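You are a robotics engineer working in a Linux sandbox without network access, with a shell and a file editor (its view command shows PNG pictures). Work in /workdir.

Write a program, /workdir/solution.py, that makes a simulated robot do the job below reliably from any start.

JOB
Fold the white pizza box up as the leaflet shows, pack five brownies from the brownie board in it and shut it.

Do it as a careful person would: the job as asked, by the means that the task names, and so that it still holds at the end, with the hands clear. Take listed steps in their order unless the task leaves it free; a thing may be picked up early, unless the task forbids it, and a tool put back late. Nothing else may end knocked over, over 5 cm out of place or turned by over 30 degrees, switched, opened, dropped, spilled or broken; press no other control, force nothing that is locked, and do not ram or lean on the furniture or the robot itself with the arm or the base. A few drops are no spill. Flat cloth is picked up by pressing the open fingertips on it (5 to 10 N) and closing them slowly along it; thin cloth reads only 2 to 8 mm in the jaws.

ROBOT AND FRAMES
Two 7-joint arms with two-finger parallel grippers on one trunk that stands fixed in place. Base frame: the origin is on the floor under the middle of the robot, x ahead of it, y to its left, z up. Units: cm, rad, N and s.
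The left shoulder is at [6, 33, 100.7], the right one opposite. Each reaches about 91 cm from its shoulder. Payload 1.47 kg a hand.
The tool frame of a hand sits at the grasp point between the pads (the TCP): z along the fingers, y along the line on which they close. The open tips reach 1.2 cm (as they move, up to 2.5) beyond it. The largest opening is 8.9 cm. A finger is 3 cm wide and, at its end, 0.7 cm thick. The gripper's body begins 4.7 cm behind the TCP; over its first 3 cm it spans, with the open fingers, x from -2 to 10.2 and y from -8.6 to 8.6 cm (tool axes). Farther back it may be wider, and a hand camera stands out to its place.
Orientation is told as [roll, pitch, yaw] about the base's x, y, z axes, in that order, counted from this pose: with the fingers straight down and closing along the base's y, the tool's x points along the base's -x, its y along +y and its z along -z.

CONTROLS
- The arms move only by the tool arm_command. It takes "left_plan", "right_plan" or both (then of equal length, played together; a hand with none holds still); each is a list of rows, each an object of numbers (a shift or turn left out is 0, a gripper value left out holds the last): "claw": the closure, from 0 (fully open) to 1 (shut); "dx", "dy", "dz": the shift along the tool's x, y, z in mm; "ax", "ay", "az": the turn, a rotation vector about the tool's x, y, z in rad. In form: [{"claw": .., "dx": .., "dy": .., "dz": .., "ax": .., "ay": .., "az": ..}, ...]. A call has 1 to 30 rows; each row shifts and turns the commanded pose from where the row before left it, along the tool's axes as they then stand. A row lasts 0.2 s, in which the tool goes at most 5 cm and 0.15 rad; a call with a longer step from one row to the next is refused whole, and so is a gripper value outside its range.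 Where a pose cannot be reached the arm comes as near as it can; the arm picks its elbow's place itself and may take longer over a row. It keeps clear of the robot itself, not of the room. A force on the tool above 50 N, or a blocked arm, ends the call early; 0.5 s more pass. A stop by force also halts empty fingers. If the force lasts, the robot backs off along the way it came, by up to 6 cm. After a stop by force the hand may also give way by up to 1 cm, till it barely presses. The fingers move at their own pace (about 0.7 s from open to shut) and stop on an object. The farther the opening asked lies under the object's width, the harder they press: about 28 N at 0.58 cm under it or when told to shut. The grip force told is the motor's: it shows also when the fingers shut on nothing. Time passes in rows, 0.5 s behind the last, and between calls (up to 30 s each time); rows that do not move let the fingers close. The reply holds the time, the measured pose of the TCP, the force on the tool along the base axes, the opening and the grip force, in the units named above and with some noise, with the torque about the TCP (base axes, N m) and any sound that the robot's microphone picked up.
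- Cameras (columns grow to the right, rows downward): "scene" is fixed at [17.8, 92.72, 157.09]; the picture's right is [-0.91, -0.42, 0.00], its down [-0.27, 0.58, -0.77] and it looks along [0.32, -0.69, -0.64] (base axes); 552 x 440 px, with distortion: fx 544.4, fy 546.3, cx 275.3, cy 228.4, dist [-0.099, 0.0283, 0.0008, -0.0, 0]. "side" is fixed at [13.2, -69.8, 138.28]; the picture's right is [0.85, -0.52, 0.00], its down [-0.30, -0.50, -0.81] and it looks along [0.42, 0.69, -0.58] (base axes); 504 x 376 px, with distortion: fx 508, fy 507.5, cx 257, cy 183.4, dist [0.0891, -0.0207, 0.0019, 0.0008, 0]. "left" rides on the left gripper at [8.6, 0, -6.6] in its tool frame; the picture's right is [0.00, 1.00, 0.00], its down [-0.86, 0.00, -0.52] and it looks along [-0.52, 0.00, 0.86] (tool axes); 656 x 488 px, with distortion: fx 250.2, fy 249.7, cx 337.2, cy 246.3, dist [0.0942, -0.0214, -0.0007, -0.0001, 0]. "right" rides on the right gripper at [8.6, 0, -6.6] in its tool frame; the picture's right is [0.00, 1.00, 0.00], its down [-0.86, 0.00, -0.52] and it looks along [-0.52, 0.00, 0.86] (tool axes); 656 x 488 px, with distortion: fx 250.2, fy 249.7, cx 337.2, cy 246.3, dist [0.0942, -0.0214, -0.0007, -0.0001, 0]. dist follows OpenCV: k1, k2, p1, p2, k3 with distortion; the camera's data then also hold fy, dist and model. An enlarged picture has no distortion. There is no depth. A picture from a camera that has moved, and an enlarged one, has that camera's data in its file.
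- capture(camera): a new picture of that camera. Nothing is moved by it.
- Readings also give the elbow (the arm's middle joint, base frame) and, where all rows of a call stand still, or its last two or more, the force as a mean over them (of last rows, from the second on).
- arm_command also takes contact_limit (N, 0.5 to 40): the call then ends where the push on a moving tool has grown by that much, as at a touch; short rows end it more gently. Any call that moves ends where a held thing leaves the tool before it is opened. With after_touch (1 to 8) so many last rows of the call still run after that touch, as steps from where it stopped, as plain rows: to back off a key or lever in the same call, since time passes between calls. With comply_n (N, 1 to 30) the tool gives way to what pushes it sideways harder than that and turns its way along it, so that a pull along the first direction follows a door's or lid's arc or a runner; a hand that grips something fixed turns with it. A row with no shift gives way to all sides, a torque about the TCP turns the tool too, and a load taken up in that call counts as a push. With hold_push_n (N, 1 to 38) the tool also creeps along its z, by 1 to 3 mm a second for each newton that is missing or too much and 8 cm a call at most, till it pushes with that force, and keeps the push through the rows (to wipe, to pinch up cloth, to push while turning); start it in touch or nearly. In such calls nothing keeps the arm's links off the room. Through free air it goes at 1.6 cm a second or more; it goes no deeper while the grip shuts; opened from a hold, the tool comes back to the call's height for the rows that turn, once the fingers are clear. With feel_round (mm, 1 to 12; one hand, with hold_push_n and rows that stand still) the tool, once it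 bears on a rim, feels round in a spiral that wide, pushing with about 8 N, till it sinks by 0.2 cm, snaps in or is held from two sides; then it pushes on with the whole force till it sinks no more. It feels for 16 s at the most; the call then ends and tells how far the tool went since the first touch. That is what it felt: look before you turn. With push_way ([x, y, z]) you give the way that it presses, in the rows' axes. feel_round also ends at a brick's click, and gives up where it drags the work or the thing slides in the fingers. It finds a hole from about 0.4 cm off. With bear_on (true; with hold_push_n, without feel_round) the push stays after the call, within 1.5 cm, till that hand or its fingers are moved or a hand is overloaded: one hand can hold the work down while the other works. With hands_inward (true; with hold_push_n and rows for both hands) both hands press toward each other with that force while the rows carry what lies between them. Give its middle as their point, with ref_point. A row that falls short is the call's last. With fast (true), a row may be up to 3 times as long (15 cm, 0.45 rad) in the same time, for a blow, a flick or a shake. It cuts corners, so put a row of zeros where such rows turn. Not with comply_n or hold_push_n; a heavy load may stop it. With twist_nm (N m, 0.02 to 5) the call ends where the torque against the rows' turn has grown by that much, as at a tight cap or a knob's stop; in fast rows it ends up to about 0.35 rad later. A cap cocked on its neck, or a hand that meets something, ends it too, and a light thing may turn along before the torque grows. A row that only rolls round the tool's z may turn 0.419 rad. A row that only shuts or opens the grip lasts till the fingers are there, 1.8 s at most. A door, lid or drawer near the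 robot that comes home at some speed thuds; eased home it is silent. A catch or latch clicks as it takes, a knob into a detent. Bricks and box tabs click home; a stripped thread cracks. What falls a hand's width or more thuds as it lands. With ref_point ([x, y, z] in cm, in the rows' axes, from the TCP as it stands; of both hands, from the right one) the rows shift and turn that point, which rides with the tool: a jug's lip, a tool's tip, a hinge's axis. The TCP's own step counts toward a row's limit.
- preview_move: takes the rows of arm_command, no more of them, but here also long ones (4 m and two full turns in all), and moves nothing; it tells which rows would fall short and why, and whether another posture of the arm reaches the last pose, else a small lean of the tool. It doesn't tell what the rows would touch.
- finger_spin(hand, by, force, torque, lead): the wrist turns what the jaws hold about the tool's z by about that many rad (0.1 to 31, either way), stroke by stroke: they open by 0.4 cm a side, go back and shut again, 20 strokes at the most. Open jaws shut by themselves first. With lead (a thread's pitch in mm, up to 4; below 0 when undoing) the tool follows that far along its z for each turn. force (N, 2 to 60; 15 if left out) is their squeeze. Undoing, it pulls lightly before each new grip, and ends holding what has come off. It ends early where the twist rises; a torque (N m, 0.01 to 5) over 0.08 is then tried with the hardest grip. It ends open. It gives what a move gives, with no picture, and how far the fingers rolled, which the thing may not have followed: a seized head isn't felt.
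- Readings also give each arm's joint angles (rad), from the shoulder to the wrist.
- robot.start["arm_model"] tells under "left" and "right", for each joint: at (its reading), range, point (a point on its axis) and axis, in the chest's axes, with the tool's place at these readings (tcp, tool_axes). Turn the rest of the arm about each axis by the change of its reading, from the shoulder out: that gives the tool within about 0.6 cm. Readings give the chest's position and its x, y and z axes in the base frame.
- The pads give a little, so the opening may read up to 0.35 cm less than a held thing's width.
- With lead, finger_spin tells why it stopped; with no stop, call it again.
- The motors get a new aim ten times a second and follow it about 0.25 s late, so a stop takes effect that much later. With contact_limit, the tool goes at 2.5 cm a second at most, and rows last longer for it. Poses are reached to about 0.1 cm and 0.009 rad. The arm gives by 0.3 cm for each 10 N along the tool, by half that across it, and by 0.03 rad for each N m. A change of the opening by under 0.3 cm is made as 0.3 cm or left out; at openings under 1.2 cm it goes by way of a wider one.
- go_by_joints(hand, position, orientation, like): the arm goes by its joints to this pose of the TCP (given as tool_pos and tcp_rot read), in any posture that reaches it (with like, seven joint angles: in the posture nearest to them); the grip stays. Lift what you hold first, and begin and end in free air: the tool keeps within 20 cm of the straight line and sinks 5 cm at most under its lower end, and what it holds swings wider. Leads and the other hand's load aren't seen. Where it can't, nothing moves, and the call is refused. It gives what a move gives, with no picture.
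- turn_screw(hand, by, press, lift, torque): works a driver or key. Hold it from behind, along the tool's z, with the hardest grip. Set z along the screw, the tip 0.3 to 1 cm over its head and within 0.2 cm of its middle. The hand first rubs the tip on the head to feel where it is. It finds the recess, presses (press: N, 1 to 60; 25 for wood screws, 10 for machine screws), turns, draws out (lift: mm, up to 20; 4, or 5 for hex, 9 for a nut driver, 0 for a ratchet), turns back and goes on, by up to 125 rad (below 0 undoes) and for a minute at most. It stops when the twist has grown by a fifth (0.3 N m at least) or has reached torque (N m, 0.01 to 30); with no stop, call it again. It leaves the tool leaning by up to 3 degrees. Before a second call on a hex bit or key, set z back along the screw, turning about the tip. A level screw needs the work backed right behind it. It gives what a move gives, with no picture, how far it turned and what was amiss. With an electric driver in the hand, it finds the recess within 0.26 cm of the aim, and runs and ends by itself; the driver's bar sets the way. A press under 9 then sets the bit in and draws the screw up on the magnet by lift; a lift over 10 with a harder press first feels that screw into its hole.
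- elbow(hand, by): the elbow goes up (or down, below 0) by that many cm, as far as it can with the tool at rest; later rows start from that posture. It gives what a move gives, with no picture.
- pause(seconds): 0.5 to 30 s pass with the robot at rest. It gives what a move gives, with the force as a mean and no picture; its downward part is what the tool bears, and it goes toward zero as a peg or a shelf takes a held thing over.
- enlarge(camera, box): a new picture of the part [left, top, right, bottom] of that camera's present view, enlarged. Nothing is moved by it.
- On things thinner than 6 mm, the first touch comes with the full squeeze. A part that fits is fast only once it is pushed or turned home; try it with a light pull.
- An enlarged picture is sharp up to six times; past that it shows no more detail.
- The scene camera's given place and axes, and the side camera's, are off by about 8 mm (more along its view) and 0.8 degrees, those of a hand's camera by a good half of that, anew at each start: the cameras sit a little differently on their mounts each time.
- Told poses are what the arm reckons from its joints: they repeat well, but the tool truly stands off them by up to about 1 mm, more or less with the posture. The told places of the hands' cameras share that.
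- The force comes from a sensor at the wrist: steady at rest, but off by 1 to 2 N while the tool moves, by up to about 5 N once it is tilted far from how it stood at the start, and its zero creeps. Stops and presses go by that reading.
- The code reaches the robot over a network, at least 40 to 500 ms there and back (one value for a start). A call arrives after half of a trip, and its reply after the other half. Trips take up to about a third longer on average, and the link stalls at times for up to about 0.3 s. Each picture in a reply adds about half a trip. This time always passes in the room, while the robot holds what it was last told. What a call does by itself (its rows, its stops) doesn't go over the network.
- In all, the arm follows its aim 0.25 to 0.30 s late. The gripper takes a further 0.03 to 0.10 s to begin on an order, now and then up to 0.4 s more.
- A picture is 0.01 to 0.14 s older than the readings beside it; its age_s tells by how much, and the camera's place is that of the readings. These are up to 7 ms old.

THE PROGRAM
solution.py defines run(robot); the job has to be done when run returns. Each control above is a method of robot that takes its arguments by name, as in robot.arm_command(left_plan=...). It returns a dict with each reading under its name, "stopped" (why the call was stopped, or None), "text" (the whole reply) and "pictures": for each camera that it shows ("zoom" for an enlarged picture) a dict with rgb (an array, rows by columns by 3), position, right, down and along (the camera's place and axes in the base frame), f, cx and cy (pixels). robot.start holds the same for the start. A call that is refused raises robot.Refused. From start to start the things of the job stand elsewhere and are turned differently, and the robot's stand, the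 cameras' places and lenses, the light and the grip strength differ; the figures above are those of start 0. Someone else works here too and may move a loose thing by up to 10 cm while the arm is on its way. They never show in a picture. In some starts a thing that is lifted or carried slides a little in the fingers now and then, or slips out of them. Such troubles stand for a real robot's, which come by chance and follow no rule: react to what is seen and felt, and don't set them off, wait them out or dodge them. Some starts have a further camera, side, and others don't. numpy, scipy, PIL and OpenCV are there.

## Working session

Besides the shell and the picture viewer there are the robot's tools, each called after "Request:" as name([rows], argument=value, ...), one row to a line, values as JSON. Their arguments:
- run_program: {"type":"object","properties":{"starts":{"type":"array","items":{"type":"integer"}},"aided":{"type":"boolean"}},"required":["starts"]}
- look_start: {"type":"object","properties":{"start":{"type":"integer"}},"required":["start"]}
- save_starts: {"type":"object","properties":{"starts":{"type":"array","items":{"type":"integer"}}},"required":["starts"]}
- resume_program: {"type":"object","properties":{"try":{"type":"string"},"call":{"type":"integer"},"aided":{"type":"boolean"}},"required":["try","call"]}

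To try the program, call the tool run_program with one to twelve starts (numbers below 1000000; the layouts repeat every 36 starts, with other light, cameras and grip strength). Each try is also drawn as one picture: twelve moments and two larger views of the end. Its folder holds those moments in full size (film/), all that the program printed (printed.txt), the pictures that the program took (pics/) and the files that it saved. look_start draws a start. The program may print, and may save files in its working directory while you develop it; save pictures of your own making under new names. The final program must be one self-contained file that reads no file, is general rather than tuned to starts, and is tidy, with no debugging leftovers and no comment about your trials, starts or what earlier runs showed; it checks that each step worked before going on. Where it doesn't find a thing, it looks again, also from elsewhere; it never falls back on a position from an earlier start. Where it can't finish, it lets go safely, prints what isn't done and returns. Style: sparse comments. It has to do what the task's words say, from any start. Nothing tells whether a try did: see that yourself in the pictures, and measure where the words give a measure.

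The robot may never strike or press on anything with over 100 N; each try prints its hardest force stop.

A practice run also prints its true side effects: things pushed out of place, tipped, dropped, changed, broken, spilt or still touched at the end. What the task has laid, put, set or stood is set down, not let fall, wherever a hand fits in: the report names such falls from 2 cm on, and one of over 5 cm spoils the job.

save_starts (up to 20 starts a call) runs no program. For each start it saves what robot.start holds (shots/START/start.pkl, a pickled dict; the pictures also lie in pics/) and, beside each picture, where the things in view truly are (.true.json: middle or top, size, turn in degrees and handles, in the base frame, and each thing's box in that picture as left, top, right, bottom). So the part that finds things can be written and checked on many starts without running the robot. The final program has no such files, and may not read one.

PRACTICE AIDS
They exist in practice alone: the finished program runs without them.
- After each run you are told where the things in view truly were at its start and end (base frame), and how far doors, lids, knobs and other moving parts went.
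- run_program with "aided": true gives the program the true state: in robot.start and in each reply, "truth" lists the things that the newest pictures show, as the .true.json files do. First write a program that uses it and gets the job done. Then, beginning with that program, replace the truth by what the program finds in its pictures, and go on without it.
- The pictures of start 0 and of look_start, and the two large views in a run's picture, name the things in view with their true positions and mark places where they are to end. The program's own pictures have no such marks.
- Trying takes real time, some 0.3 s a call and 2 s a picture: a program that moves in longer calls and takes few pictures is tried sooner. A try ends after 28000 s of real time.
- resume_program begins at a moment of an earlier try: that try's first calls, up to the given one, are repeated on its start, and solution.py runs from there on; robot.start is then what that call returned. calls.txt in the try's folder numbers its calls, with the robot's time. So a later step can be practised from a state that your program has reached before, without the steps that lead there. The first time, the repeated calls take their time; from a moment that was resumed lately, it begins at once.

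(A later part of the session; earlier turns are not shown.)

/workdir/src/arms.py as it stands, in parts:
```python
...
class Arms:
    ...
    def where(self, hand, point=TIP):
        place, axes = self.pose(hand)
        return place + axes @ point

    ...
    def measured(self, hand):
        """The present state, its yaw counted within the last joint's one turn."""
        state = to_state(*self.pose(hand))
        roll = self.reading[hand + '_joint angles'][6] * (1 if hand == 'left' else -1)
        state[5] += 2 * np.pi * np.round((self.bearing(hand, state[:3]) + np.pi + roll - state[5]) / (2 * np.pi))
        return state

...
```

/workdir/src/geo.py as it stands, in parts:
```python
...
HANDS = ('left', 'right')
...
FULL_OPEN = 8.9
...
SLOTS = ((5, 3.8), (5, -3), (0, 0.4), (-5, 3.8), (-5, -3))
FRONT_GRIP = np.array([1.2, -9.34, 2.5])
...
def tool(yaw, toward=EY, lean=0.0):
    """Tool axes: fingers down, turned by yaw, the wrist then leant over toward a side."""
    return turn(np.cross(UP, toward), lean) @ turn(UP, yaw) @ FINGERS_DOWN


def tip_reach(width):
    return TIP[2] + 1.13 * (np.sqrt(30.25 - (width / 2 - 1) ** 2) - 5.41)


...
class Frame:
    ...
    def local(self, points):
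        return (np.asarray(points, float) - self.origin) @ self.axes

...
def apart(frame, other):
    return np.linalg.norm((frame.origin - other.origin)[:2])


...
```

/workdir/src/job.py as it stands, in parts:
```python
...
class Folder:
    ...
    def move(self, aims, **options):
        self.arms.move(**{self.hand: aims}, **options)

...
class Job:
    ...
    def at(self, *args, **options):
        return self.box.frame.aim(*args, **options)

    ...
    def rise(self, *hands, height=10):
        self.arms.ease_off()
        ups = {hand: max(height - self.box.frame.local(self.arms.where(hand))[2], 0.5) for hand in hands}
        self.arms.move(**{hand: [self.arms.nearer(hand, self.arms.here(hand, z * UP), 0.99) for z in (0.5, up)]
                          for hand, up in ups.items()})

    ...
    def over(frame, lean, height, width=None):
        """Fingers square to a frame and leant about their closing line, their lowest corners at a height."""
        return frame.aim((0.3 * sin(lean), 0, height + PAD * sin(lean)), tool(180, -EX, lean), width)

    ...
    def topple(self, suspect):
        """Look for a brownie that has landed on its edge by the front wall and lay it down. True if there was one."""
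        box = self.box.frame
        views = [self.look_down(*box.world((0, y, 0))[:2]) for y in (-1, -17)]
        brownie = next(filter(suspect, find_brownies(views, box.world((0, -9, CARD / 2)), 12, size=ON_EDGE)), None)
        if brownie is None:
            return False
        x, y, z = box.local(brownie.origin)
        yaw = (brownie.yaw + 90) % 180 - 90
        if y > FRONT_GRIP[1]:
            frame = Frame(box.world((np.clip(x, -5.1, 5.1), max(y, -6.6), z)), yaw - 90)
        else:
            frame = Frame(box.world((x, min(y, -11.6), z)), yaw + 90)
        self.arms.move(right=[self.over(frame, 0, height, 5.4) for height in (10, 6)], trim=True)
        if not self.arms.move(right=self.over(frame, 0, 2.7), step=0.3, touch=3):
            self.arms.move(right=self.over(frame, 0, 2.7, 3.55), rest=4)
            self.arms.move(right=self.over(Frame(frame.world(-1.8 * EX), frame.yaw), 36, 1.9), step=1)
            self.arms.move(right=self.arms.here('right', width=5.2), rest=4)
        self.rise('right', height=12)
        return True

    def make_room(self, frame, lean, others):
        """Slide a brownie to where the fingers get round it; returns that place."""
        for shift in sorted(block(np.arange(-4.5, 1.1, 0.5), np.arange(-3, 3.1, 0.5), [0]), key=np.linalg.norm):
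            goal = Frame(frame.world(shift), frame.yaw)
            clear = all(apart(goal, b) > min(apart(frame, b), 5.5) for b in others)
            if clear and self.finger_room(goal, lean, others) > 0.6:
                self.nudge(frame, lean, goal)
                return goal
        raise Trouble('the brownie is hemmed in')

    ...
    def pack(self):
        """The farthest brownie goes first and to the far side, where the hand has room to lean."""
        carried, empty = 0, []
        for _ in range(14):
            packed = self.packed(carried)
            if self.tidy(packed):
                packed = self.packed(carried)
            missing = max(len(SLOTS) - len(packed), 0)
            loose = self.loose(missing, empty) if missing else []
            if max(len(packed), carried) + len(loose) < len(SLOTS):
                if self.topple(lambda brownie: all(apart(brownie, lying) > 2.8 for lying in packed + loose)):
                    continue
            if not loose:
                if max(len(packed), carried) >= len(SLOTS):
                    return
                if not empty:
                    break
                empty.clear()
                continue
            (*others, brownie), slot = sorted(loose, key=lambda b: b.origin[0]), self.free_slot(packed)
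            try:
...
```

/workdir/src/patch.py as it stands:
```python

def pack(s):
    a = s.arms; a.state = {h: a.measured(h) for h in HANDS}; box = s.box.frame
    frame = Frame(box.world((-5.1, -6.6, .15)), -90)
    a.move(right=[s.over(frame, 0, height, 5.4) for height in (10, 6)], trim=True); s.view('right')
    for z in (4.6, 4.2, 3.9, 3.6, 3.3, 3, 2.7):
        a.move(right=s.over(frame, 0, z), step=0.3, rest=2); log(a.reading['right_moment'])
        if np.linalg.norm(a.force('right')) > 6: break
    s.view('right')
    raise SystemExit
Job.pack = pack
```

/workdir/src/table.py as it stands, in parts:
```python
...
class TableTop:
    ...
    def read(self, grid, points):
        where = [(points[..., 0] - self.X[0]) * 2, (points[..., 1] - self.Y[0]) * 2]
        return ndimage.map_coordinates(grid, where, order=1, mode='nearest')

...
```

```bash
cd /workdir && cat src/arms.py src/cake.py; cat src/dbg.py
```

```text
def to_state(place, axes):
    """A pose as six numbers: the place, the tilt about x and y, and the yaw."""
    side = np.cross(-UP, axes[:, 2])
    tilt = side / max(np.linalg.norm(side), 1e-9) * np.arccos(np.clip(-axes[2, 2], -1, 1))
    level = spin(-tilt) @ axes @ FINGERS_DOWN
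    return vec(*place, *tilt[:2], (np.arctan2(level[1, 0], level[0, 0]) + np.pi / 4) % (2 * np.pi) - np.pi / 4)


def state_axes(state):
    return spin(vec(*state[3:5], 0)) @ spin(state[5] * UP) @ FINGERS_DOWN


def row_between(start, end):
    axes = state_axes(start)
    shift = 10 * (end[:3] - start[:3]) @ axes
    twist = Rotation.from_matrix(axes.T @ state_axes(end)).as_rotvec()
    return dict(zip(('dx', 'dy', 'dz', 'ax', 'ay', 'az'), map(float, np.r_[shift.round(4), twist.round(6)])))


class Arms:
    """Takes the hands through aims, allowing for how the arms give under a push."""
    JOINT_GIVE = vec(0.68, 0.56, 1.64, 1.5, 2.1, 1.5, 2.8) * 1e-3
    MOST_GIVE = 2.9

    def __init__(self, robot):
        self.robot, self.reading, self.model = robot, robot.start, robot.start['arm_model']
        self.shoulder = {h: np.add(self.model[h]['point'][0], robot.start['chest position']) for h in HANDS}
        self.bias = {h: np.zeros(3) for h in HANDS}
        self.zero = {h: np.zeros(3) for h in HANDS}
        self.state = {h: self.measured(h) for h in HANDS}
        self.clicked = False
        self.bearing_ways = {}

    def pose(self, hand):
        axes = Rotation.from_euler('xyz', self.reading[hand + '_tcp_rot']).as_matrix() @ FINGERS_DOWN
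        return np.array(self.reading[hand + '_tool_pos'], float), axes

    def where(self, hand, point=TIP):
        place, axes = self.pose(hand)
        return place + axes @ point

    def force(self, hand):
        return self.reading[hand + '_force'] - self.zero[hand]

    def width(self, hand):
        return self.reading[hand + '_width']

    def grip(self, hand):
        return self.reading[hand + '_grip_force']

    def bearing(self, hand, place):
        return np.arctan2(*(place - self.shoulder[hand])[1::-1])

    def measured(self, hand):
        """The present state, its yaw counted within the last joint's one turn."""
        state = to_state(*self.pose(hand))
        roll = self.reading[hand + '_joint angles'][6] * (1 if hand == 'left' else -1)
        state[5] += 2 * np.pi * np.round((self.bearing(hand, state[:3]) + np.pi + roll - state[5]) / (2 * np.pi))
        return state

    def straighten(self, hand):
        """Close to its shoulder an arm's posture wanders till the elbow swings out; set it upright again."""
        angles, sign = self.reading[hand + '_joint angles'], 1 if hand == 'right' else -1
        state = self.measured(hand)
        bearing = self.bearing(hand, state[:3])
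        if abs(angles[0] - sign * bearing) > 0.6:
            like = [sign * bearing, 0.2, 0, angles[3], 0, angles[5], sign * (bearing + np.pi - state[5])]
            try:
                self.reading = self.robot.go_by_joints(hand=hand, like=list(map(float, like)),
                                                       position=self.reading[hand + '_tool_pos'],
                                                       orientation=self.reading[hand + '_tcp_rot'])
            except self.robot.Refused:
                return
            self.state[hand] = self.measured(hand)

    def stretch(self, hand, aim):
        """The part of its full length that the arm needs for an aim."""
        points = np.array(self.model[hand]['point'])
        full = np.linalg.norm(points[3] - points[0]) + np.linalg.norm(points[4] - points[3])
        wrist = (self.model[hand]['tcp'] - points[4]) @ np.array(self.model[hand]['tool_axes']).T
        way = (aim.place - self.shoulder[hand]) @ aim.axes - aim.point
        return np.hypot(np.linalg.norm(way[:2]) - np.linalg.norm(wrist[:2]), way[2] - abs(wrist[2])) / full

    def nearer(self, hand, aim, most=0.95):
        """The aim, drawn back toward the shoulder till it is within reach."""
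        while self.stretch(hand, aim) > most:
            aim = aim._replace(place=aim.place + unit((self.shoulder[hand] - aim.place) * (1, 1, 0)))
        return aim

    def jacobian(self, hand):
        model, axes, shift, joints = self.model[hand], np.eye(3), np.zeros(3), []
        for axis, point, then, now in zip(model['axis'], model['point'], model['at'],
                                          self.reading[hand + '_joint angles']):
            axis, point = axes @ unit(np.array(axis)), axes @ point + shift
            joints.append((axis, point))
            rotation = spin(axis * (now - then))
            axes, shift = rotation @ axes, rotation @ (shift - point) + point
        tcp = axes @ model['tcp'] + shift
        return np.array([np.r_[np.cross(axis, tcp - point) / 100, axis] for axis, point in joints]).T

    def give(self, hand, aim):
        """Shift and turn by which the arm yields to an aim's push."""
        along = aim.axes[:, 2] * (aim.axes[:, 2] @ aim.push)
        moment, jacobian = np.cross(aim.axes @ aim.point / 100, aim.push), self.jacobian(hand)
        give = jacobian @ (self.JOINT_GIVE * (np.r_[aim.push, moment] @ jacobian))
        return np.r_[100 * give[:3] + 0.034 * along + 0.0125 * (aim.push - along), give[3:] + 0.019 * moment]

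    def goal(self, hand, aim):
        give = self.give(hand, aim)
        give /= max(1, np.linalg.norm(give[:3]) / self.MOST_GIVE)
        state = to_state(aim.place - aim.axes @ aim.point + give[:3] + self.bias[hand], spin(give[3:]) @ aim.axes)
        state[5] = np.clip(state[5], *(self.bearing(hand, state[:3]) + np.radians([9, 351])))
        return state

    def bear_on(self, hand, aim):
        """Press with an aim's full push, also while the other hand works."""
        self.move(step=0.7, **{hand: [aim._replace(push=0 * aim.push), aim._replace(push=0.6 * aim.push)]})
        give = self.give(hand, aim)[:3]
        way = self.bearing_ways[hand] = unit(give)
        push = aim.push * min(1, self.MOST_GIVE / np.linalg.norm(give))
        self.reading = self.robot.arm_command(
            **{hand + '_plan': [{'dz': 0.0}] * 8}, bear_on=True, hold_push_n=float((push - self.zero[hand]) @ way),
            push_way=list(map(float, way @ state_axes(self.state[hand]))))
        if self.reading['stopped']:
            raise Trouble(self.reading['stopped'].split(';')[0])

    def ease_off(self):
        """End what bear_on began."""
        while self.bearing_ways:
            hand, way = self.bearing_ways.popitem()
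            row = row_between(self.state[hand], self.state[hand] - np.r_[1.8 * way, 0, 0, 0])
            self.reading = self.robot.arm_command(**{hand + '_plan': [row] * 3 + [{'dz': 0.0}]})
            self.state[hand] = self.measured(hand) + np.r_[self.bias[hand], 0, 0, 0]

    def move(self, step=4.5, rest=0, touch=None, trim=False, **plans):
        """Play each hand's aims, leg by leg together. True if it ended at a touch.

        With trim, the hands that end without a push take their place error and force zero there."""
        plans = {h: plan if isinstance(plan, list) else [plan] for h, plan in plans.items()}
        legs = [{h: plan[min(k, len(plan) - 1)] for h, plan in plans.items()}
                for k in range(max(map(len, plans.values())))]
        legs = [{h: (self.goal(h, aim), aim.width) for h, aim in leg.items()} for leg in legs]
        others = {h: (self.state[h], None) for h in HANDS if h not in plans}
        for _ in range(6):
            why, done = self.play(legs, step, rest + trim, touch)
            if why in (None, 'touch'):
                break
            if why != 'interrupted':
                raise Trouble(why)
            legs = [{**others, **leg} for leg in legs[done:]]
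        else:
            raise Trouble('a place could not be reached')
        for hand, plan in plans.items():
            if trim and not why and not plan[-1].push.any():
                self.bias[hand] = np.clip(self.state[hand][:3] - self.pose(hand)[0], -0.5, 0.5)
                self.zero[hand] = np.array(self.reading[hand + '_force'])
        return why == 'touch'

    def play(self, legs, step, rest, touch):
        """Returns why the rows ended early, if they did, and how many legs were done."""
        path, rows, owner = {h: [self.state[h]] for h in legs[0]}, {h: [] for h in legs[0]}, []
        for index, leg in enumerate(legs):
            gaps = np.reshape([goal - path[h][-1] for h, (goal, _) in leg.items()], (-1, 2, 3))
            count = max(int(np.ceil((np.linalg.norm(gaps, axis=2) / (step, 0.136)).max())), 1)
            extra = rest if index == len(legs) - 1 else 0
            owner += [index] * (count + extra)
            for hand, (goal, width) in leg.items():
                states = list(np.linspace(path[hand][-1], goal, count + 1)) + [goal] * extra
                added = [row_between(a, b) for a, b in zip(states, states[1:])]
                if width is not None:
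                    added[0]['claw'] = float(np.clip(1 - width / FULL_OPEN, 0, 1))
                path[hand] += states[1:]
                rows[hand] += added
        limit = {'contact_limit': touch} if touch else {}
        for first in range(0, len(owner), 30):
            last = min(first + 30, len(owner))
            self.reading = self.robot.arm_command(**{h + '_plan': r[first:last] for h, r in rows.items()}, **limit)
            stopped, text = self.reading['stopped'], self.reading['text']
            self.clicked |= bool(re.search(r'heard:.*click', text))
            short = re.search(r'out of reach.*', text)
            if not stopped and not short:
                self.state.update({hand: states[last] for hand, states in path.items()})
                continue
            for hand, states in path.items():
                self.state[hand] = self.passed(hand, states[first:last + 1])
            if stopped and "row's line" in stopped:
                return 'touch', 0
            for hand in HANDS:
                if stopped or f'{hand} hand out of reach' in text:
                    self.state[hand] = self.measured(hand)
            row = re.search(r'row (\d+)', stopped or short[0])
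            done = owner[min(first + (int(row[1]) if row else 1), last) - 1]
            if not stopped:
                return 'interrupted', min(done + 1, len(legs) - 1)
            return 'interrupted' if 'left the tool' in stopped else stopped.split(';')[0], done
        return None, len(legs)

    def passed(self, hand, states):
        """The state on a path that lies nearest to where the hand is."""
        fine = np.concatenate([np.linspace(a, b, 100) for a, b in zip(states, states[1:])])
        off = fine - self.measured(hand) - np.r_[self.bias[hand], 0, 0, 0]
        return fine[np.linalg.norm(off, axis=1).argmin()]

    def here(self, hand, shift=(0, 0, 0), width=None):
        """An aim near the present pose, without a push."""
        return Aim(self.where(hand) + shift, self.pose(hand)[1], width, np.zeros(3), TIP)

    def wait(self, seconds):
        self.reading = self.robot.pause(seconds=seconds)


class DarkPatches:
    """The dark patches of a view, to which brownies are fitted; by_hue leaves out shadows on wood and card."""
    CORNERS = block((-0.5, 0.5), (-0.5, 0.5), (0, 1))
    TOP = block(np.linspace(-0.35, 0.35, 6), np.linspace(-0.35, 0.35, 6), [1])

    def __init__(self, view, by_hue, size):
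        self.view, self.size = view, size
        red, green, blue = cv2.split(cv2.GaussianBlur(view.colour, (0, 0), 0.8))
        dark = (view.colour[..., 1] < 0.42 * view.light) & ~view.hidden
        if by_hue:
            dark &= (green - blue < 0.24 * (green + 4)) & ((red > 1.15 * green) | (green < 0.22 * view.light))
        # Holes are nuts, unless they are large and grey like the card.
        holes, count = ndimage.label(ndimage.binary_fill_holes(dark) & ~dark)
        greys = np.bincount(holes[red < 1.1 * green], minlength=count + 1)
        dark |= (holes > 0) & (greys[holes] < 150)
        self.depth = ndimage.distance_transform_edt(dark) - ndimage.distance_transform_edt(~dark) - (dark - 0.5)

    def depth_at(self, points):
        pixels = self.view.project(points)
        return ndimage.map_coordinates(self.depth, [pixels[..., 1], pixels[..., 0]], order=1, mode='nearest')

    def colour_at(self, points):
        return np.median(self.view.at(self.view.colour, self.view.project(points)), 0)

    def rim(self, frame):
        """Points on a brownie's outline, in its own frame, and which of them aren't hidden."""
        pixels = self.view.project(frame.world(self.CORNERS * self.size)).astype(np.float32)
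        ring = self.CORNERS[cv2.convexHull(pixels, returnPoints=False)[:, 0]] * self.size
        points = np.concatenate([np.linspace(a, b, int(3 * np.linalg.norm(b - a)))[1:-1]
                                 for a, b in zip(ring, np.roll(ring, 1, 0))])
        return points, ~self.view.at(self.view.hidden, self.view.project(frame.world(1.15 * points)))

    def fit(self, start, yaw):
        """The best pose near a guess, and the part of its outline that is seen."""
        def frame(pose):
            return Frame(start + vec(*pose[:2], 0), yaw + 20 * pose[2])

        pose = np.zeros(3)
        for scale in (3, 1):
            points, shown = self.rim(frame(pose))
            fit = least_squares(lambda p: np.r_[self.depth_at(frame(p).world(points[shown])), p], pose,
                                loss='cauchy', f_scale=scale, xtol=1e-3, ftol=1e-3)
            pose = fit.x
        top, around = frame(pose).world(self.TOP * self.size), frame(pose).world(points[shown] * (1.3, 1.3, 1))
        if shown.mean() < 0.5 or (self.depth_at(top) > 0).mean() < 0.85:
            return frame(pose), 0
        (red, green, _), beside = self.colour_at(top), self.colour_at(around)
        stands_out = beside[1] > 1.45 * green or (beside[1] > green and 1.2 * beside[0] * green < red * beside[1])
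        if red < 1.15 * green or not stands_out:
            return frame(pose), 0
        return frame(pose), np.exp(-0.5 * (fit.fun[:-3] / 1.6) ** 2).sum() / len(points)

    def brownies(self, middle, span):
        xs, ys = (np.arange(c - span, c + span, 0.4) for c in middle[:2])
        cells = block(xs, ys, [middle[2]]).reshape(len(xs), len(ys), 3)
        dark = (self.depth_at(cells) > 0) & (self.depth_at(cells + (self.size[2] - 0.1) * UP) > 0)
        room = 0.4 * ndimage.distance_transform_edt(dark)
        room[ndimage.maximum_filter(room, 13) > 3.6] = 0
        yaws = range(0, 90 if self.size[0] == self.size[1] else 180, 30)
        while room.max() > 0.35 * self.size[1]:
            start = cells[np.unravel_index(room.argmax(), room.shape)]
            frame, seen = max((self.fit(start, yaw) for yaw in yaws), key=lambda fit: fit[1])
            room[np.linalg.norm(cells - start, axis=2) < 2] = 0
            if seen > 0.45:
                yield frame, seen


def find_brownies(views, middle, span, levels=(0,), size=BROWNIE):
    """Frames at the foot of the brownies within span of a place; levels: their heights over it, the likeliest first."""
    kept, patches = [], [DarkPatches(view, by_hue, size) for view in views for by_hue in (False, True)]
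    found = [(frame, seen - 0.18 * rank) for dark in patches for rank, level in enumerate(levels)
             for frame, seen in dark.brownies(middle + level * UP, span)]
    for frame, _ in sorted(found, key=lambda fit: -fit[1]):
        if all(apart(frame, other) > 3 for other in kept):
            kept.append(frame)
    return kept


# ---------------------------------------------------------------- development wrapper
import pickle, zlib, base64, sys, traceback, time as _time
np.set_printoptions(suppress=True, linewidth=200)
class D: n = 0; job = None; truth = {}; t0 = _time.time(); views = 0; step = ''; quiet = False
def log(*a):
    with open('log.txt', 'a') as f: _print(*a, file=f)
_print = print
def print(*a):
    log('PRINT', *a); _print(*a)
def short(name): return ''.join(w[0] for w in name.split()) if ' ' in name else name
def ours(name): return name.replace('white pizza box ', '').replace('left ', 'near ').replace('right ', 'far ').replace('lid wing', 'wing').replace('lid flap', 'flap')
def true_angles(T): return {ours(t['name']): t['now'] for t in T or [] if 'now' in t}
def abbr(n): return {'far wing': 'fW', 'near wing': 'nW', 'front wall': 'fw'}.get(n, short(n))
def fmt(A): return ' '.join(f'{abbr(k)}={v:.0f}' for k, v in sorted(A.items()) if abs(v) > .5)
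class Counted:
    def __init__(s, robot): s.r = robot; s.start = robot.start; s.Refused = robot.Refused
    def __getattr__(s, k):
        f = getattr(s.r, k)
        def g(**kw):
            out = f(**kw); D.n += 1; D.last = out
            for t in out.get('truth') or []:
                if t['name'] == 'white pizza box':
                    o = D.truth.get('box'); D.truth['box'] = t
                    if o and np.linalg.norm(np.subtract(o['centre'], t['centre'])) > 1.5: log('   BOX MOVED', o['centre'], o['yaw'], '->', t['centre'], t['yaw'])
            return out
        return g
_play = Arms.play
def play(s, legs, *a):
    why, done = _play(s, legs, *a); r = s.reading
    F = D.job.box.frame if D.job.box else Frame((0, 0, 74)); A = true_angles(r.get('truth'))
    ch = {k: v for k, v in A.items() if abs(v - D.truth.get(k, 0)) >= 2}; D.truth.update(ch)
    el = ''
    for h in HANDS:
        if np.linalg.norm(np.subtract(r[h + '_elbow'], D.truth.get(h, (0, 0, 0)))) > 6: D.truth[h] = r[h + '_elbow']; el += f' E{h[0]}' + str(np.round(r[h + '_elbow']).astype(int).tolist() + np.round(r[h + '_joint angles'][:3], 1).tolist()).replace(' ', '')
    f = lambda h: ' '.join(f'{v:.0f}' for v in F.axes.T @ s.force(h) + 0)
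    log(f"[{D.n}] {r['time']:.0f}", *[f"{h[0]}({' '.join(f'{v:.2f}' for v in F.local(s.where(h)))}) F({f(h)}) w{s.width(h):.2f}" + (f" g{r[h+'_grip_force']:.1f}" if s.width(h) > .1 and r[h+'_grip_force'] > .4 else '') for h in HANDS if h in legs[0]],
        *[f"|{h[0]} F({f(h)})" for h in HANDS if h not in legs[0] and np.linalg.norm(s.force(h)) > 4], ' '.join(f'{abbr(k)}={v:.0f}' for k, v in sorted(ch.items())), (r['stopped'] or '')[:90] + el,
        *[l[:200] for l in r['text'].split('\n') if not (l.startswith(('time:', 'chest ', 'left_', 'right_', 'stopped in', 'stops so far', 'hardest press')) or 'joints allow' in l)])
    return why, done
Arms.play = play
for _n in ('bear_on', 'ease_off', 'straighten'):
    def _w(s, *a, _f=getattr(Arms, _n), _n=_n):
        n = D.n; _f(s, *a); _n += f' give {np.linalg.norm(s.give(*a)[:3]):.2f}' if len(a) > 1 else ' ' + a[0] + str(np.round(s.reading[a[0] + '_joint angles'], 1)) if a else ''; F = D.job.box.frame if D.job.box else Frame((0, 0, 74)); r = s.reading
        if D.n > n: log(f"[{D.n}] {r['time']:.0f}", _n, *[f"{h[0]}({' '.join(f'{v:.2f}' for v in F.local(s.where(h)))}) F({' '.join(f'{v:.0f}' for v in F.axes.T @ s.force(h))}) w{s.width(h):.2f}" for h in HANDS],
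            *[l[:300] for l in r['text'].split('\n') if not (l.startswith(('time:', 'chest ', 'left_', 'right_', 'stops so far')) or 'joints allow' in l)])
    setattr(Arms, _n, _w)
_init = View.__init__
def vinit(s, picture, name, hands, mount):
    _init(s, picture, name, hands, mount); D.views += 1; s.id = f'{D.n:03d}{name[0]}'
    p = {k: v for k, v in picture.items() if k != 'rgb'}
    cv2.imwrite(f'snap_{s.id}.png', np.ascontiguousarray(np.asarray(picture['rgb'])[:, :, ::-1]))
    s.truth = getattr(D, 'last', D.job.robot.start).get('truth')
    with open('views.pkl', 'ab') as f: pickle.dump(('view', s.id, p, name, hands, mount.copy(), D.job.whites[name], s.truth, D.step), f)
View.__init__ = vinit
_follow = Box.follow
def follow(s, views, creases=()):
    before = (s.frame.origin, s.frame.yaw, dict(s.angles)); t0 = _time.process_time()
    ok = _follow(s, views, creases); seen, total = s.agreement(views)
    T = [t for v in views for t in v.truth or []]; A = true_angles(T); b = [t for t in T if t['name'] == 'white pizza box']
    with open('views.pkl', 'ab') as f: pickle.dump(('follow', [v.id for v in views], before, creases, D.step), f)
    log(f'  LOOK {ok} {seen:.0f}/{total} {_time.process_time()-t0:.1f}s at', s.frame.origin.round(2), round(s.frame.yaw, 1), 'true', b and (b[0]['centre'], b[0]['yaw']),
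        ' '.join(f'{abbr(k)}={v:.0f}' + (f'!{A[k]:.0f}' if k in A and abs(A[k] - v) > 3 else '') for k, v in sorted(s.angles.items()) if abs(v) > .5 or abs(A.get(k, 0)) > 3))
    if CHEAT and b:
        bad = np.linalg.norm(s.frame.origin[:2] - b[0]['centre'][:2]) > .3 or abs(s.frame.yaw - b[0]['yaw']) > 1.5
        if bad: s.frame = Frame((*b[0]['centre'][:2], s.frame.origin[2]), b[0]['yaw']); log('  CHEAT frame')
        for k, v in A.items():
            if abs(v - s.angles[k]) > 4: s.angles[k] = v
        return True
    return ok
Box.follow = follow
_cov = covered
def covered(views, points):
    c = _cov(views, points); log('  COVERED', round(c, 3)); return c
_find = find_brownies
def find_brownies(views, *a, **k):
    t0 = _time.process_time(); out = _find(views, *a, **k)
    T = {tuple(t['centre']): t for v in views[-1:] for t in v.truth or [] if t['name'] == 'brownie'}
    def err(b):
        if not T: return ' '.join(f'{x:.1f}' for x in (*b.origin, b.yaw))
        c = min(T, key=lambda c: np.linalg.norm(b.origin - c)); return ' '.join(f'{x:.1f}' for x in (*(b.origin + (0, 0, .9) - c), (b.yaw - T[c]['yaw'] + 45) % 90 - 45))
    log(f'  BROWNIES {len(out)} of {len(T)} {_time.process_time()-t0:.1f}s', ' | '.join(err(b) for b in out))
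    return out
def save_state(job, index):
    a = job.arms
    st = dict(n=D.n, index=index, mounts=job.mounts, whites=job.whites, arms={k: v for k, v in a.__dict__.items() if k not in ('robot', 'reading')},
              box=job.box and (job.box.frame.origin, job.box.frame.yaw, job.box.angles), table=job.table and (job.table.point, job.table.yaw, job.table.room_grid.astype(np.float16)),
              rest={k: v for k, v in job.__dict__.items() if k not in ('robot', 'arms', 'mounts', 'whites', 'box', 'table', 'views')})
    with open('state.pkl', 'ab') as f: pickle.dump(st, f)
def load_state(job, st):
    D.n = st['n']; job.mounts, job.whites = st['mounts'], st['whites']; job.arms.__dict__.update(st['arms']); job.__dict__.update(st['rest'])
    job.box = Box(Frame(*st['box'][:2])); job.box.angles = st['box'][2]
    job.table = TableTop.__new__(TableTop); job.table.point, job.table.yaw, g = st['table']; job.table.room_grid = g.astype(float)
_jinit, _steps = Job.__init__, Job.steps
ST = RESUME and pickle.loads(zlib.decompress(base64.b64decode(RESUME)))
def jinit(s, robot):
    D.job = s
    if ST:
        robot.start.setdefault('arm_model', ST['arms']['model']); robot.start.setdefault('chest position', [0, 0, 100.7])
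    _jinit(s, Counted(robot))
    if ST: load_state(s, ST)
def steps(s):
    def wrap(i, name, step):
        def go():
            if i > LAST: raise SystemExit
            D.step = name; save_state(s, i); log(f'== {i} {name} call {D.n} robot {s.arms.reading["time"]:.0f}s real {_time.time()-D.t0:.0f}s'); step()
        return go
    return [(n, wrap(i, n, f)) for i, (n, f) in enumerate(_steps(s)) if i >= (ST['index'] if ST else 0)]
Job.__init__, Job.steps = jinit, steps
_run = run
def run(robot):
    try: _run(robot)
    except SystemExit: pass
    except Exception: log('PRINT CRASH', traceback.format_exc())
    log(f'== end call {D.n} robot {D.job.arms.reading["time"]:.0f}s real {_time.time()-D.t0:.0f}s')
```

```bash
cd /workdir && sed -n 1,110p src/geo.py; cat S T
```

```text
"""Fold the pizza box, pack five brownies in it and shut it."""
import re
from typing import NamedTuple

import cv2
import numpy as np
from scipy import ndimage
from scipy.optimize import least_squares, linear_sum_assignment
from scipy.spatial.transform import Rotation

HANDS = ('left', 'right')
EX, EY, UP = np.eye(3)
FINGERS_DOWN = np.diag([-1.0, 1.0, -1.0])
FULL_OPEN = 8.9
TIP = np.array([0, 0, 2.5])
PAD = 1.45
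CARD = 0.3
BROWNIE = np.array([4.0, 4.0, 1.8])
ON_EDGE = BROWNIE[[0, 2, 1]]
BOARD = 1.0
SLOTS = ((5, 3.8), (5, -3), (0, 0.4), (-5, 3.8), (-5, -3))
FRONT_GRIP = np.array([1.2, -9.34, 2.5])
USUAL_TABLE = 74.0


class Trouble(Exception):
    """A step went wrong and may be tried again."""


class GiveUp(Exception):
    """The job can't be finished."""


def vec(*values):
    return np.array(values, float)


def sin(degrees):
    return np.sin(np.radians(degrees))


def cos(degrees):
    return np.cos(np.radians(degrees))


def unit(v):
    return v / np.linalg.norm(v, axis=-1, keepdims=True)


def spin(rotation_vector):
    return Rotation.from_rotvec(rotation_vector).as_matrix()


def turn(axis, degrees):
    return spin(unit(axis) * np.radians(degrees))


def tool(yaw, toward=EY, lean=0.0):
    """Tool axes: fingers down, turned by yaw, the wrist then leant over toward a side."""
    return turn(np.cross(UP, toward), lean) @ turn(UP, yaw) @ FINGERS_DOWN


def tip_reach(width):
    return TIP[2] + 1.13 * (np.sqrt(30.25 - (width / 2 - 1) ** 2) - 5.41)


def narrow_side(axes, way, width=0.0):
    """The point on the narrow side of the fingertips that faces a way."""
    return vec(PAD * np.sign(axes[:, 0] @ way), 0, tip_reach(width))


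class Aim(NamedTuple):
    """Where a point of the tool is to be, and with what force it is to push there."""
    place: np.ndarray
    axes: np.ndarray
    width: float
    push: np.ndarray
    point: np.ndarray


class Frame:
    """A level frame on the table."""

    def __init__(self, origin, yaw=0.0):
        self.origin, self.yaw, self.axes = np.array(origin, float), yaw, turn(UP, yaw)

    def world(self, points):
        return self.origin + np.asarray(points, float) @ self.axes.T

    def local(self, points):
        return (np.asarray(points, float) - self.origin) @ self.axes

    def aim(self, place, axes, width=None, push=(0, 0, 0), point=TIP):
        return Aim(self.world(place), self.axes @ axes, width, self.axes @ push, np.asarray(point, float))


def apart(frame, other):
    return np.linalg.norm((frame.origin - other.origin)[:2])


# The blank, from the middle of its base: X across it, Y toward the lid.
SIDE_X, WALL_Y, EAR_Y, WALL_HIGH = 9.15, 9.66, 9.33, 5.12
LID_X, LID_Y, FLAP_Y, FRONT_END = 8.73, 14.77, 33.1, -20.4
FLAP_HIGH = 4.3


def blank_panels():
    """name: (parent, point on the crease, way out from the crease, outline)"""
    def both(half):
        return half + [(-x, y) for x, y in half[::-1]]
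#!/bin/bash
# ./S [run] [pattern]: summary of a run's logs
cd /workdir; r=${1:-$(ls runs | tail -1 | cut -c1-3)}
for d in runs/$r*; do echo "#### $d"; grep -E "${2:-^== end|LOOK|PRINT|MOVED|CHEAT|Error|BROWN}" $d/log.txt | cut -c1-${3:-210}; done
#!/bin/bash
# ./T run start step: the log of one step
awk -v s="$3" '/^== /{p=($2==s)} p' /workdir/runs/$1_start$2/log.txt | cut -c1-${4:-190}
```

```bash
cd /workdir && cat sub.py && cat > /tmp/e.py <<'EOF'
import sys; sys.path.insert(0,'/workdir')
from sub import *
s=open('/workdir/src/job.py').read()
a=s.index("        x, y, z = box.local(brownie.origin)\n        yaw = (brownie.yaw + 90)")
b=s.index("    def make_room(")
s=s[:a]+'''
        def astride(height, width):
            place = (np.clip(box.local(brownie.origin)[0], -5.5, 5.5), FRONT_GRIP[1], height)
            return self.at(place, tool(180), width, point=(0, 0, tip_reach(width)))

        # The fingers go down on both faces of the wall, and open.
        self.arms.move(right=[astride(height, 1.4) for height in (10, 6)], trim=True)
        self.arms.move(right=astride(3.3, 1.4), step=0.3, touch=3)
        height = box.local(self.arms.where('right'))[2]
        self.arms.move(right=[astride(height, width) for width in np.linspace(2, FULL_OPEN, 12)], rest=2)
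        self.rise('right', height=12)
        return True

'''+s[b:]
s=s.replace("by the front wall and lay it down. True if there was one.","by the front wall and tip it over. True if there was one.")
s=s.replace('''        carried, empty = 0, []
''','''        carried, toppled, empty = 0, 0, []
''').replace('''            if max(len(packed), carried) + len(loose) < len(SLOTS):
                if self.topple(lambda brownie: all(apart(brownie, lying) > 2.8 for lying in packed + loose)):
                    continue
''','''            if max(len(packed), carried) + len(loose) < len(SLOTS) and toppled < 3:
                if self.topple(lambda brownie: all(apart(brownie, lying) > 2.8 for lying in packed + loose)):
                    toppled += 1
                    continue
''')
open('/workdir/src/job.py','w').write(s)
open('/workdir/src/patch.py','w').write('''
_pack=Job.pack
def pack(s):
    s.arms.state={h:s.arms.measured(h) for h in HANDS}; _pack(s)
Job.pack=pack
''')
EOF
python3 /tmp/e.py && ./M from=090_start117:14
```

```text
def sub(f,a,b,n=1):
    f='/workdir/src/'+f+'.py'; s=open(f).read(); assert s.count(a)>=1,(f,a); open(f,'w').write(s.replace(a,b) if n==0 else s.replace(a,b,n))
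def cut(f,start,end,new):
    f='/workdir/src/'+f+'.py'; s=open(f).read(); i=s.index(start); j=s.index(end,i) if end else len(s); open(f,'w').write(s[:i]+new+s[j:])
resume 090_start117 call 239
Tue Dec 29 14:21:45 2026
```

Request:
resume_program(try="093_start117", call=339)

```text
start 117: the program ran to its end; ended at 742 s after 83 calls; force stops 0; side effects: brownie was dropped, not set down; brownie was dropped, not set down; brownie was let fall 6 cm into its place; brownie was let fall 5 cm into its place; picture: runs/098_start117/film.png
truly, at the start (base frame, cm): white pizza box middle [55.3, 4.7, 74.1], turned 23.0 degrees; brownie middle [45.3, -33.9, 75.9], turned -174.0 degrees; white pizza box inside top [55.2, 4.9, 74.3], turned 23.0 degrees; brownie middle [49.5, -42.1, 75.9], turned -177.0 degrees; brownie middle [44.8, -25.4, 75.9], turned -171.0 degrees; brownie middle [52.2, -25.0, 75.9], turned -179.0 degrees; brownie middle [52.7, -33.4, 75.9], turned 180.0 degrees; white pizza box left side middle [44.5, 0.1, 74.1], turned to 0.0 degrees (shut 90.0, open 0.0); white pizza box left back ear middle [39.8, 11.3, 74.1], turned to 0.0 degrees (shut 90.0, open 0.0); white pizza box back wall middle [50.5, 16.0, 74.1], turned to -0.0 degrees (shut 90.0, open 0.0); white pizza box left front ear middle [49.4, -11.1, 74.1], turned to -0.0 degrees (shut 90.0, open 0.0); white pizza box front wall middle [60.1, -6.5, 74.1], turned to -0.0 degrees (shut 90.0, open 0.0); white pizza box left lid wing middle [35.9, 22.8, 74.1], turned to 0.0 degrees (shut 90.0, open 0.0); white pizza box right side middle [66.1, 9.4, 74.1], turned to 0.0 degrees (shut 90.0, open 0.0); white pizza box wall top middle [61.3, -9.1, 74.1], turned to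 -0.0 degrees (shut 90.0, open 0.0); white pizza box lid middle [45.9, 26.7, 74.1], turned to -0.0 degrees (shut 90.0, open 0.0)
truly, at the end (base frame, cm): white pizza box middle [48.9, 1.0, 74.1], turned 0.0 degrees; brownie middle [53.7, -2.6, 75.2], turned -180.0 degrees; white pizza box inside top [48.9, 1.2, 74.3], turned 0.0 degrees; brownie middle [53.7, 4.8, 75.2], turned -180.0 degrees; brownie middle [48.8, 1.3, 75.2], turned -180.0 degrees; brownie middle [43.6, -2.3, 75.2], turned -180.0 degrees; brownie middle [43.6, 4.9, 75.2], turned -180.0 degrees; white pizza box wall top middle [48.9, -8.3, 79.3], turned to 81.8 degrees (shut 90.0, open 0.0); white pizza box front wall middle [48.9, -8.7, 76.7], turned to 89.5 degrees (shut 90.0, open 0.0); white pizza box inner wall middle [48.9, -7.9, 76.8], turned to 97.3 degrees (shut 90.0, open 0.0); white pizza box right front ear middle [55.1, -8.3, 76.7], turned to 89.6 degrees (shut 90.0, open 0.0); white pizza box lid flap middle [48.9, -7.5, 76.5], turned to 85.4 degrees (shut 90.0, open 0.0); white pizza box back wall middle [48.9, 10.8, 76.7], turned to 87.7 degrees (shut 90.0, open 0.0); white pizza box right back ear middle [55.2, 10.4, 76.7], turned to 89.5 degrees (shut 90.0, open 0.0); white pizza box lid middle [48.9, 1.7, 78.9], turned to 94.4 degrees (shut 90.0, open 0.0); white pizza box right side middle [58.1, 1.0, 76.7], turned to 89.6 degrees (shut 90.0, open 0.0)
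truly, parts that move: white pizza box left side turns from 90 (shut) to 0 (open) degrees: 0 at the start, 0 to 89.6 on the way, 89.6 at the end; white pizza box left back ear turns from 90 (shut) to 0 (open) degrees: 0 at the start, 0 to 90.6 on the way, 89.6 at the end; white pizza box back wall turns from 90 (shut) to 0 (open) degrees: -0 at the start, -0 to 90.5 on the way, 87.7 at the end; white pizza box left front ear turns from 90 (shut) to 0 (open) degrees: -0 at the start, -0 to -0 on the way, -0 at the end; white pizza box front wall turns from 90 (shut) to 0 (open) degrees: -0 at the start, -0 to 89.5 on the way, 89.5 at the end; white pizza box left lid wing turns from 90 (shut) to 0 (open) degrees: 0 at the start, 0 to 94.9 on the way, 94.4 at the end; white pizza box right side turns from 90 (shut) to 0 (open) degrees: 0 at the start, 0 to 89.6 on the way, 89.6 at the end; white pizza box wall top turns from 90 (shut) to 0 (open) degrees: -0 at the start, -0 to 81.8 on the way, 81.8 at the end
The box is folded, holds five brownies and is shut.
```

```bash
cd /workdir && ./T 098 117 14 | head -40; ls runs/098_start117 | head -20; grep -h "LOOK" runs/090_start117/log.txt | cut -c1-200 | sed -n 1,14p
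```

```text
== 14 pack five brownies call 239 robot 601s real 0s
[240] 603 r(1.33 -2.12 20.25) F(-0 0 -0) w0.00   El[13,31,130,0.1,0.1,0.2] Er[21,-26,125,0.4,0.4,0.2]
  LOOK True 146/173 0.2s at [48.83  1.11 73.96] 0.1 true [] bw=17 fbe=91 ffe=90 fs=89 fW=93 flap=48 fw=88 iw=90 nbe=91 nfe=90 ns=90 nW=96 wt=93
  BROWNIES 4 of 0 0.4s 49.0 1.2 74.3 -2.1 | 53.8 4.9 74.3 90.2 | 53.8 -2.5 74.3 2.0 | 40.8 -6.5 74.3 1.8
[242] 607 r(13.20 -29.12 20.06) F(-0 0 0) w0.00   Er[15,-32,129,0.1,0.1,0.0]
  BROWNIES 3 of 0 0.5s 54.2 3.9 75.0 90.8 | 49.5 0.4 75.0 1.4 | 54.1 -3.3 75.0 2.7
[244] 610 r(1.88 -29.16 20.05) F(-0 0 0) w0.00  
  BROWNIES 4 of 0 1.3s 44.9 -25.5 75.0 7.6 | 54.2 3.9 75.0 90.8 | 49.5 0.4 75.0 1.4 | 54.1 -3.3 75.0 2.7
[246] 613 r(6.19 -13.27 20.04) F(-0 -0 -0) w0.00  
  BROWNIES 4 of 0 2.2s 44.9 -25.5 75.0 7.6 | 54.2 3.9 75.0 90.8 | 49.4 1.0 75.0 89.6 | 54.2 -2.8 75.0 -1.9
[248] 617 r(17.96 -23.16 20.09) F(-0 0 0) w0.00  
  BROWNIES 4 of 0 2.4s 44.9 -25.5 75.0 7.6 | 54.2 3.9 75.0 90.8 | 49.4 1.0 75.0 89.6 | 54.2 -2.8 75.0 -1.9
[250] 621 r(6.05 -38.15 20.01) F(-0 0 -0) w0.00  
  BROWNIES 4 of 0 3.1s 44.9 -25.5 75.0 7.6 | 54.2 3.9 75.0 90.8 | 49.4 1.0 75.0 89.6 | 54.2 -2.8 75.0 -1.9
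[252] 626 r(-0.41 -21.17 20.11) F(-0 -0 -0) w0.00  
  BROWNIES 4 of 0 3.8s 44.9 -25.5 75.0 7.6 | 54.2 3.9 75.0 90.8 | 49.4 1.0 75.0 89.6 | 54.2 -2.8 75.0 -1.9
[254] 632 r(6.21 0.81 20.19) F(-0 0 -0) w0.00   Er[22,-24,124,0.4,0.5,0.2]
  BROWNIES 5 of 0 4.2s 44.9 -25.5 75.0 7.6 | 54.2 4.8 75.0 -2.4 | 49.4 1.5 75.0 -2.1 | 54.1 -2.4 75.0 0.8 | 42.6 -6.3 75.0 5.5
[256] 638 r(-0.40 -1.01 20.15) F(-0 -0 -0) w0.00  
[258] 639 r(-0.46 -17.09 20.08) F(-0 0 -0) w0.00   Er[16,-30,128,0.2,0.2,0.2]
  BROWNIES 4 of 0 2.3s 43.5 -5.7 74.1 3.8 | 54.0 3.8 74.1 0.5 | 48.9 1.4 74.1 86.4 | 53.4 -2.5 74.1 90.5
[260] 644 r(-5.54 -9.32 6.20) F(-0 0 -0) w1.41  
[261] 646 r(-5.44 -9.37 3.54) F(-2 -1 6) w1.41  
[262] 650 r(-5.47 -9.38 2.30) F(-0 0 0) w8.88  
[263] 652 r(-5.54 -9.46 12.01) F(0 -0 -0) w8.88  
[264] 653 r(1.44 -2.01 19.99) F(0 -0 0) w0.00   Er[22,-26,125,0.4,0.4,0.3]
  LOOK True 150/181 0.2s at [48.82  1.1  73.96] 0.1 true [] bw=17 fbe=90 ffe=90 fs=89 fW=93 flap=47 fw=88 iw=89 nbe=91 nfe=90 ns=89 nW=96 wt=93
  BROWNIES 4 of 0 0.4s 48.9 1.3 74.3 -0.6 | 53.8 4.9 74.3 -0.6 | 53.8 -2.5 74.3 91.1 | 43.5 -2.3 74.3 1.0
[266] 656 r(13.29 -29.11 19.92) F(0 -0 0) w0.00   Er[15,-32,129,0.0,0.1,0.1]
  BROWNIES 4 of 0 0.5s 54.4 3.8 75.0 -1.5 | 49.6 0.4 75.0 91.0 | 44.1 -3.2 75.0 -2.1 | 54.3 -3.4 75.0 -0.8
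[268] 658 r(2.02 -29.13 19.93) F(-0 -0 0) w0.00  
  BROWNIES 5 of 0 1.4s 44.8 -25.5 75.0 6.8 | 54.4 3.8 75.0 -1.5 | 49.6 0.4 75.0 91.0 | 44.1 -3.2 75.0 -2.1 | 54.3 -3.4 75.0 -0.8
[270] 661 r(-4.10 -26.64 11.99) F(0 -0 0) w6.00   Er[7,-32,130,0.1,-0.1,0.1]
[271] 662 r(-4.14 -26.63 6.93) F(-0 -0 0) w6.00  
  BROWNIES 1 of 0 0.4s 45.0 -25.4 75.0 8.8
[273] 664 r(-3.91 -26.41 3.71) F(0 -0 0) w6.00  
  BROWNIES 0 of 0 0.2s 
[275] 665 r(-3.95 -26.44 10.04) F(0 0 0) w6.00  
[276] 668 r(1.57 -2.14 20.13) F(-0 0 0) w0.00   Er[22,-26,125,0.3,0.4,0.3]
  LOOK True 146/173 0.2s at [48.77  1.25 73.96] 0.2 true [] bw=17 fbe=91 ffe=90 fs=89 fW=93 flap=47 fw=88 iw=88 nbe=91 nfe=90 ns=89 nW=96 wt=93
calls.txt
film
film.png
log.txt
pics
printed.txt
snap_241r.png
snap_243r.png
snap_245r.png
snap_247r.png
snap_249r.png
snap_251r.png
snap_253r.png
snap_255r.png
snap_257r.png
snap_259r.png
snap_265r.png
snap_267r.png
snap_269r.png
snap_272r.png
  LOOK True 258/266 0.2s at [55.24  4.7  73.62] 23.3 true [] 
  LOOK True 255/267 0.2s at [50.2   9.89 73.96] 2.1 true [] 
  LOOK True 246/262 0.3s at [49.49  9.96 73.96] 0.9 true [] 
  LOOK True 219/231 0.8s at [49.57 10.01 73.96] 0.6 true [] ns=81
  LOOK True 196/215 0.9s at [49.53  9.99 73.96] 0.6 true [] fs=79 ns=82
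  LOOK True 190/199 0.9s at [49.53 10.12 73.96] 0.9 true [] fs=79 nfe=87 ns=82
  LOOK True 200/212 1.0s at [49.54 10.18 73.96] 0.9 true [] ffe=86 fs=79 nfe=86 ns=82
  LOOK True 201/215 0.5s at [49.52 10.16 73.96] 1.1 true [] ffe=86 fs=80 iw=10 nfe=87 ns=82
  LOOK True 271/337 1.6s at [50.13 10.13 73.96] 1.1 true [] ffe=90 fs=90 fw=89 iw=100 nfe=90 ns=89 wt=81
  LOOK True 277/346 0.3s at [48.84  0.94 73.96] -0.2 true [] ffe=90 fs=90 fw=89 iw=100 nfe=90 ns=89 wt=82
  LOOK True 301/366 1.9s at [48.87  1.   73.96] -0.2 true [] fbe=90 ffe=90 fs=90 fw=88 iw=100 nbe=91 nfe=90 ns=89 wt=85
  LOOK True 289/358 0.8s at [48.89  0.97 73.96] -0.3 true [] fbe=89 ffe=90 fs=90 flap=47 fw=89 iw=99 nbe=90 nfe=90 ns=89 wt=88
  LOOK True 282/340 0.9s at [48.81  0.99 73.96] -0.6 true [] fbe=89 ffe=90 fs=90 flap=46 fw=90 iw=98 nbe=90 nfe=90 ns=89 nW=95 wt=90
  LOOK True 298/353 0.9s at [48.88  1.04 73.96] -0.1 true [] fbe=89 ffe=90 fs=90 fW=94 flap=46 fw=90 iw=96 nbe=90 nfe=90 ns=89 nW=95 wt=93
```

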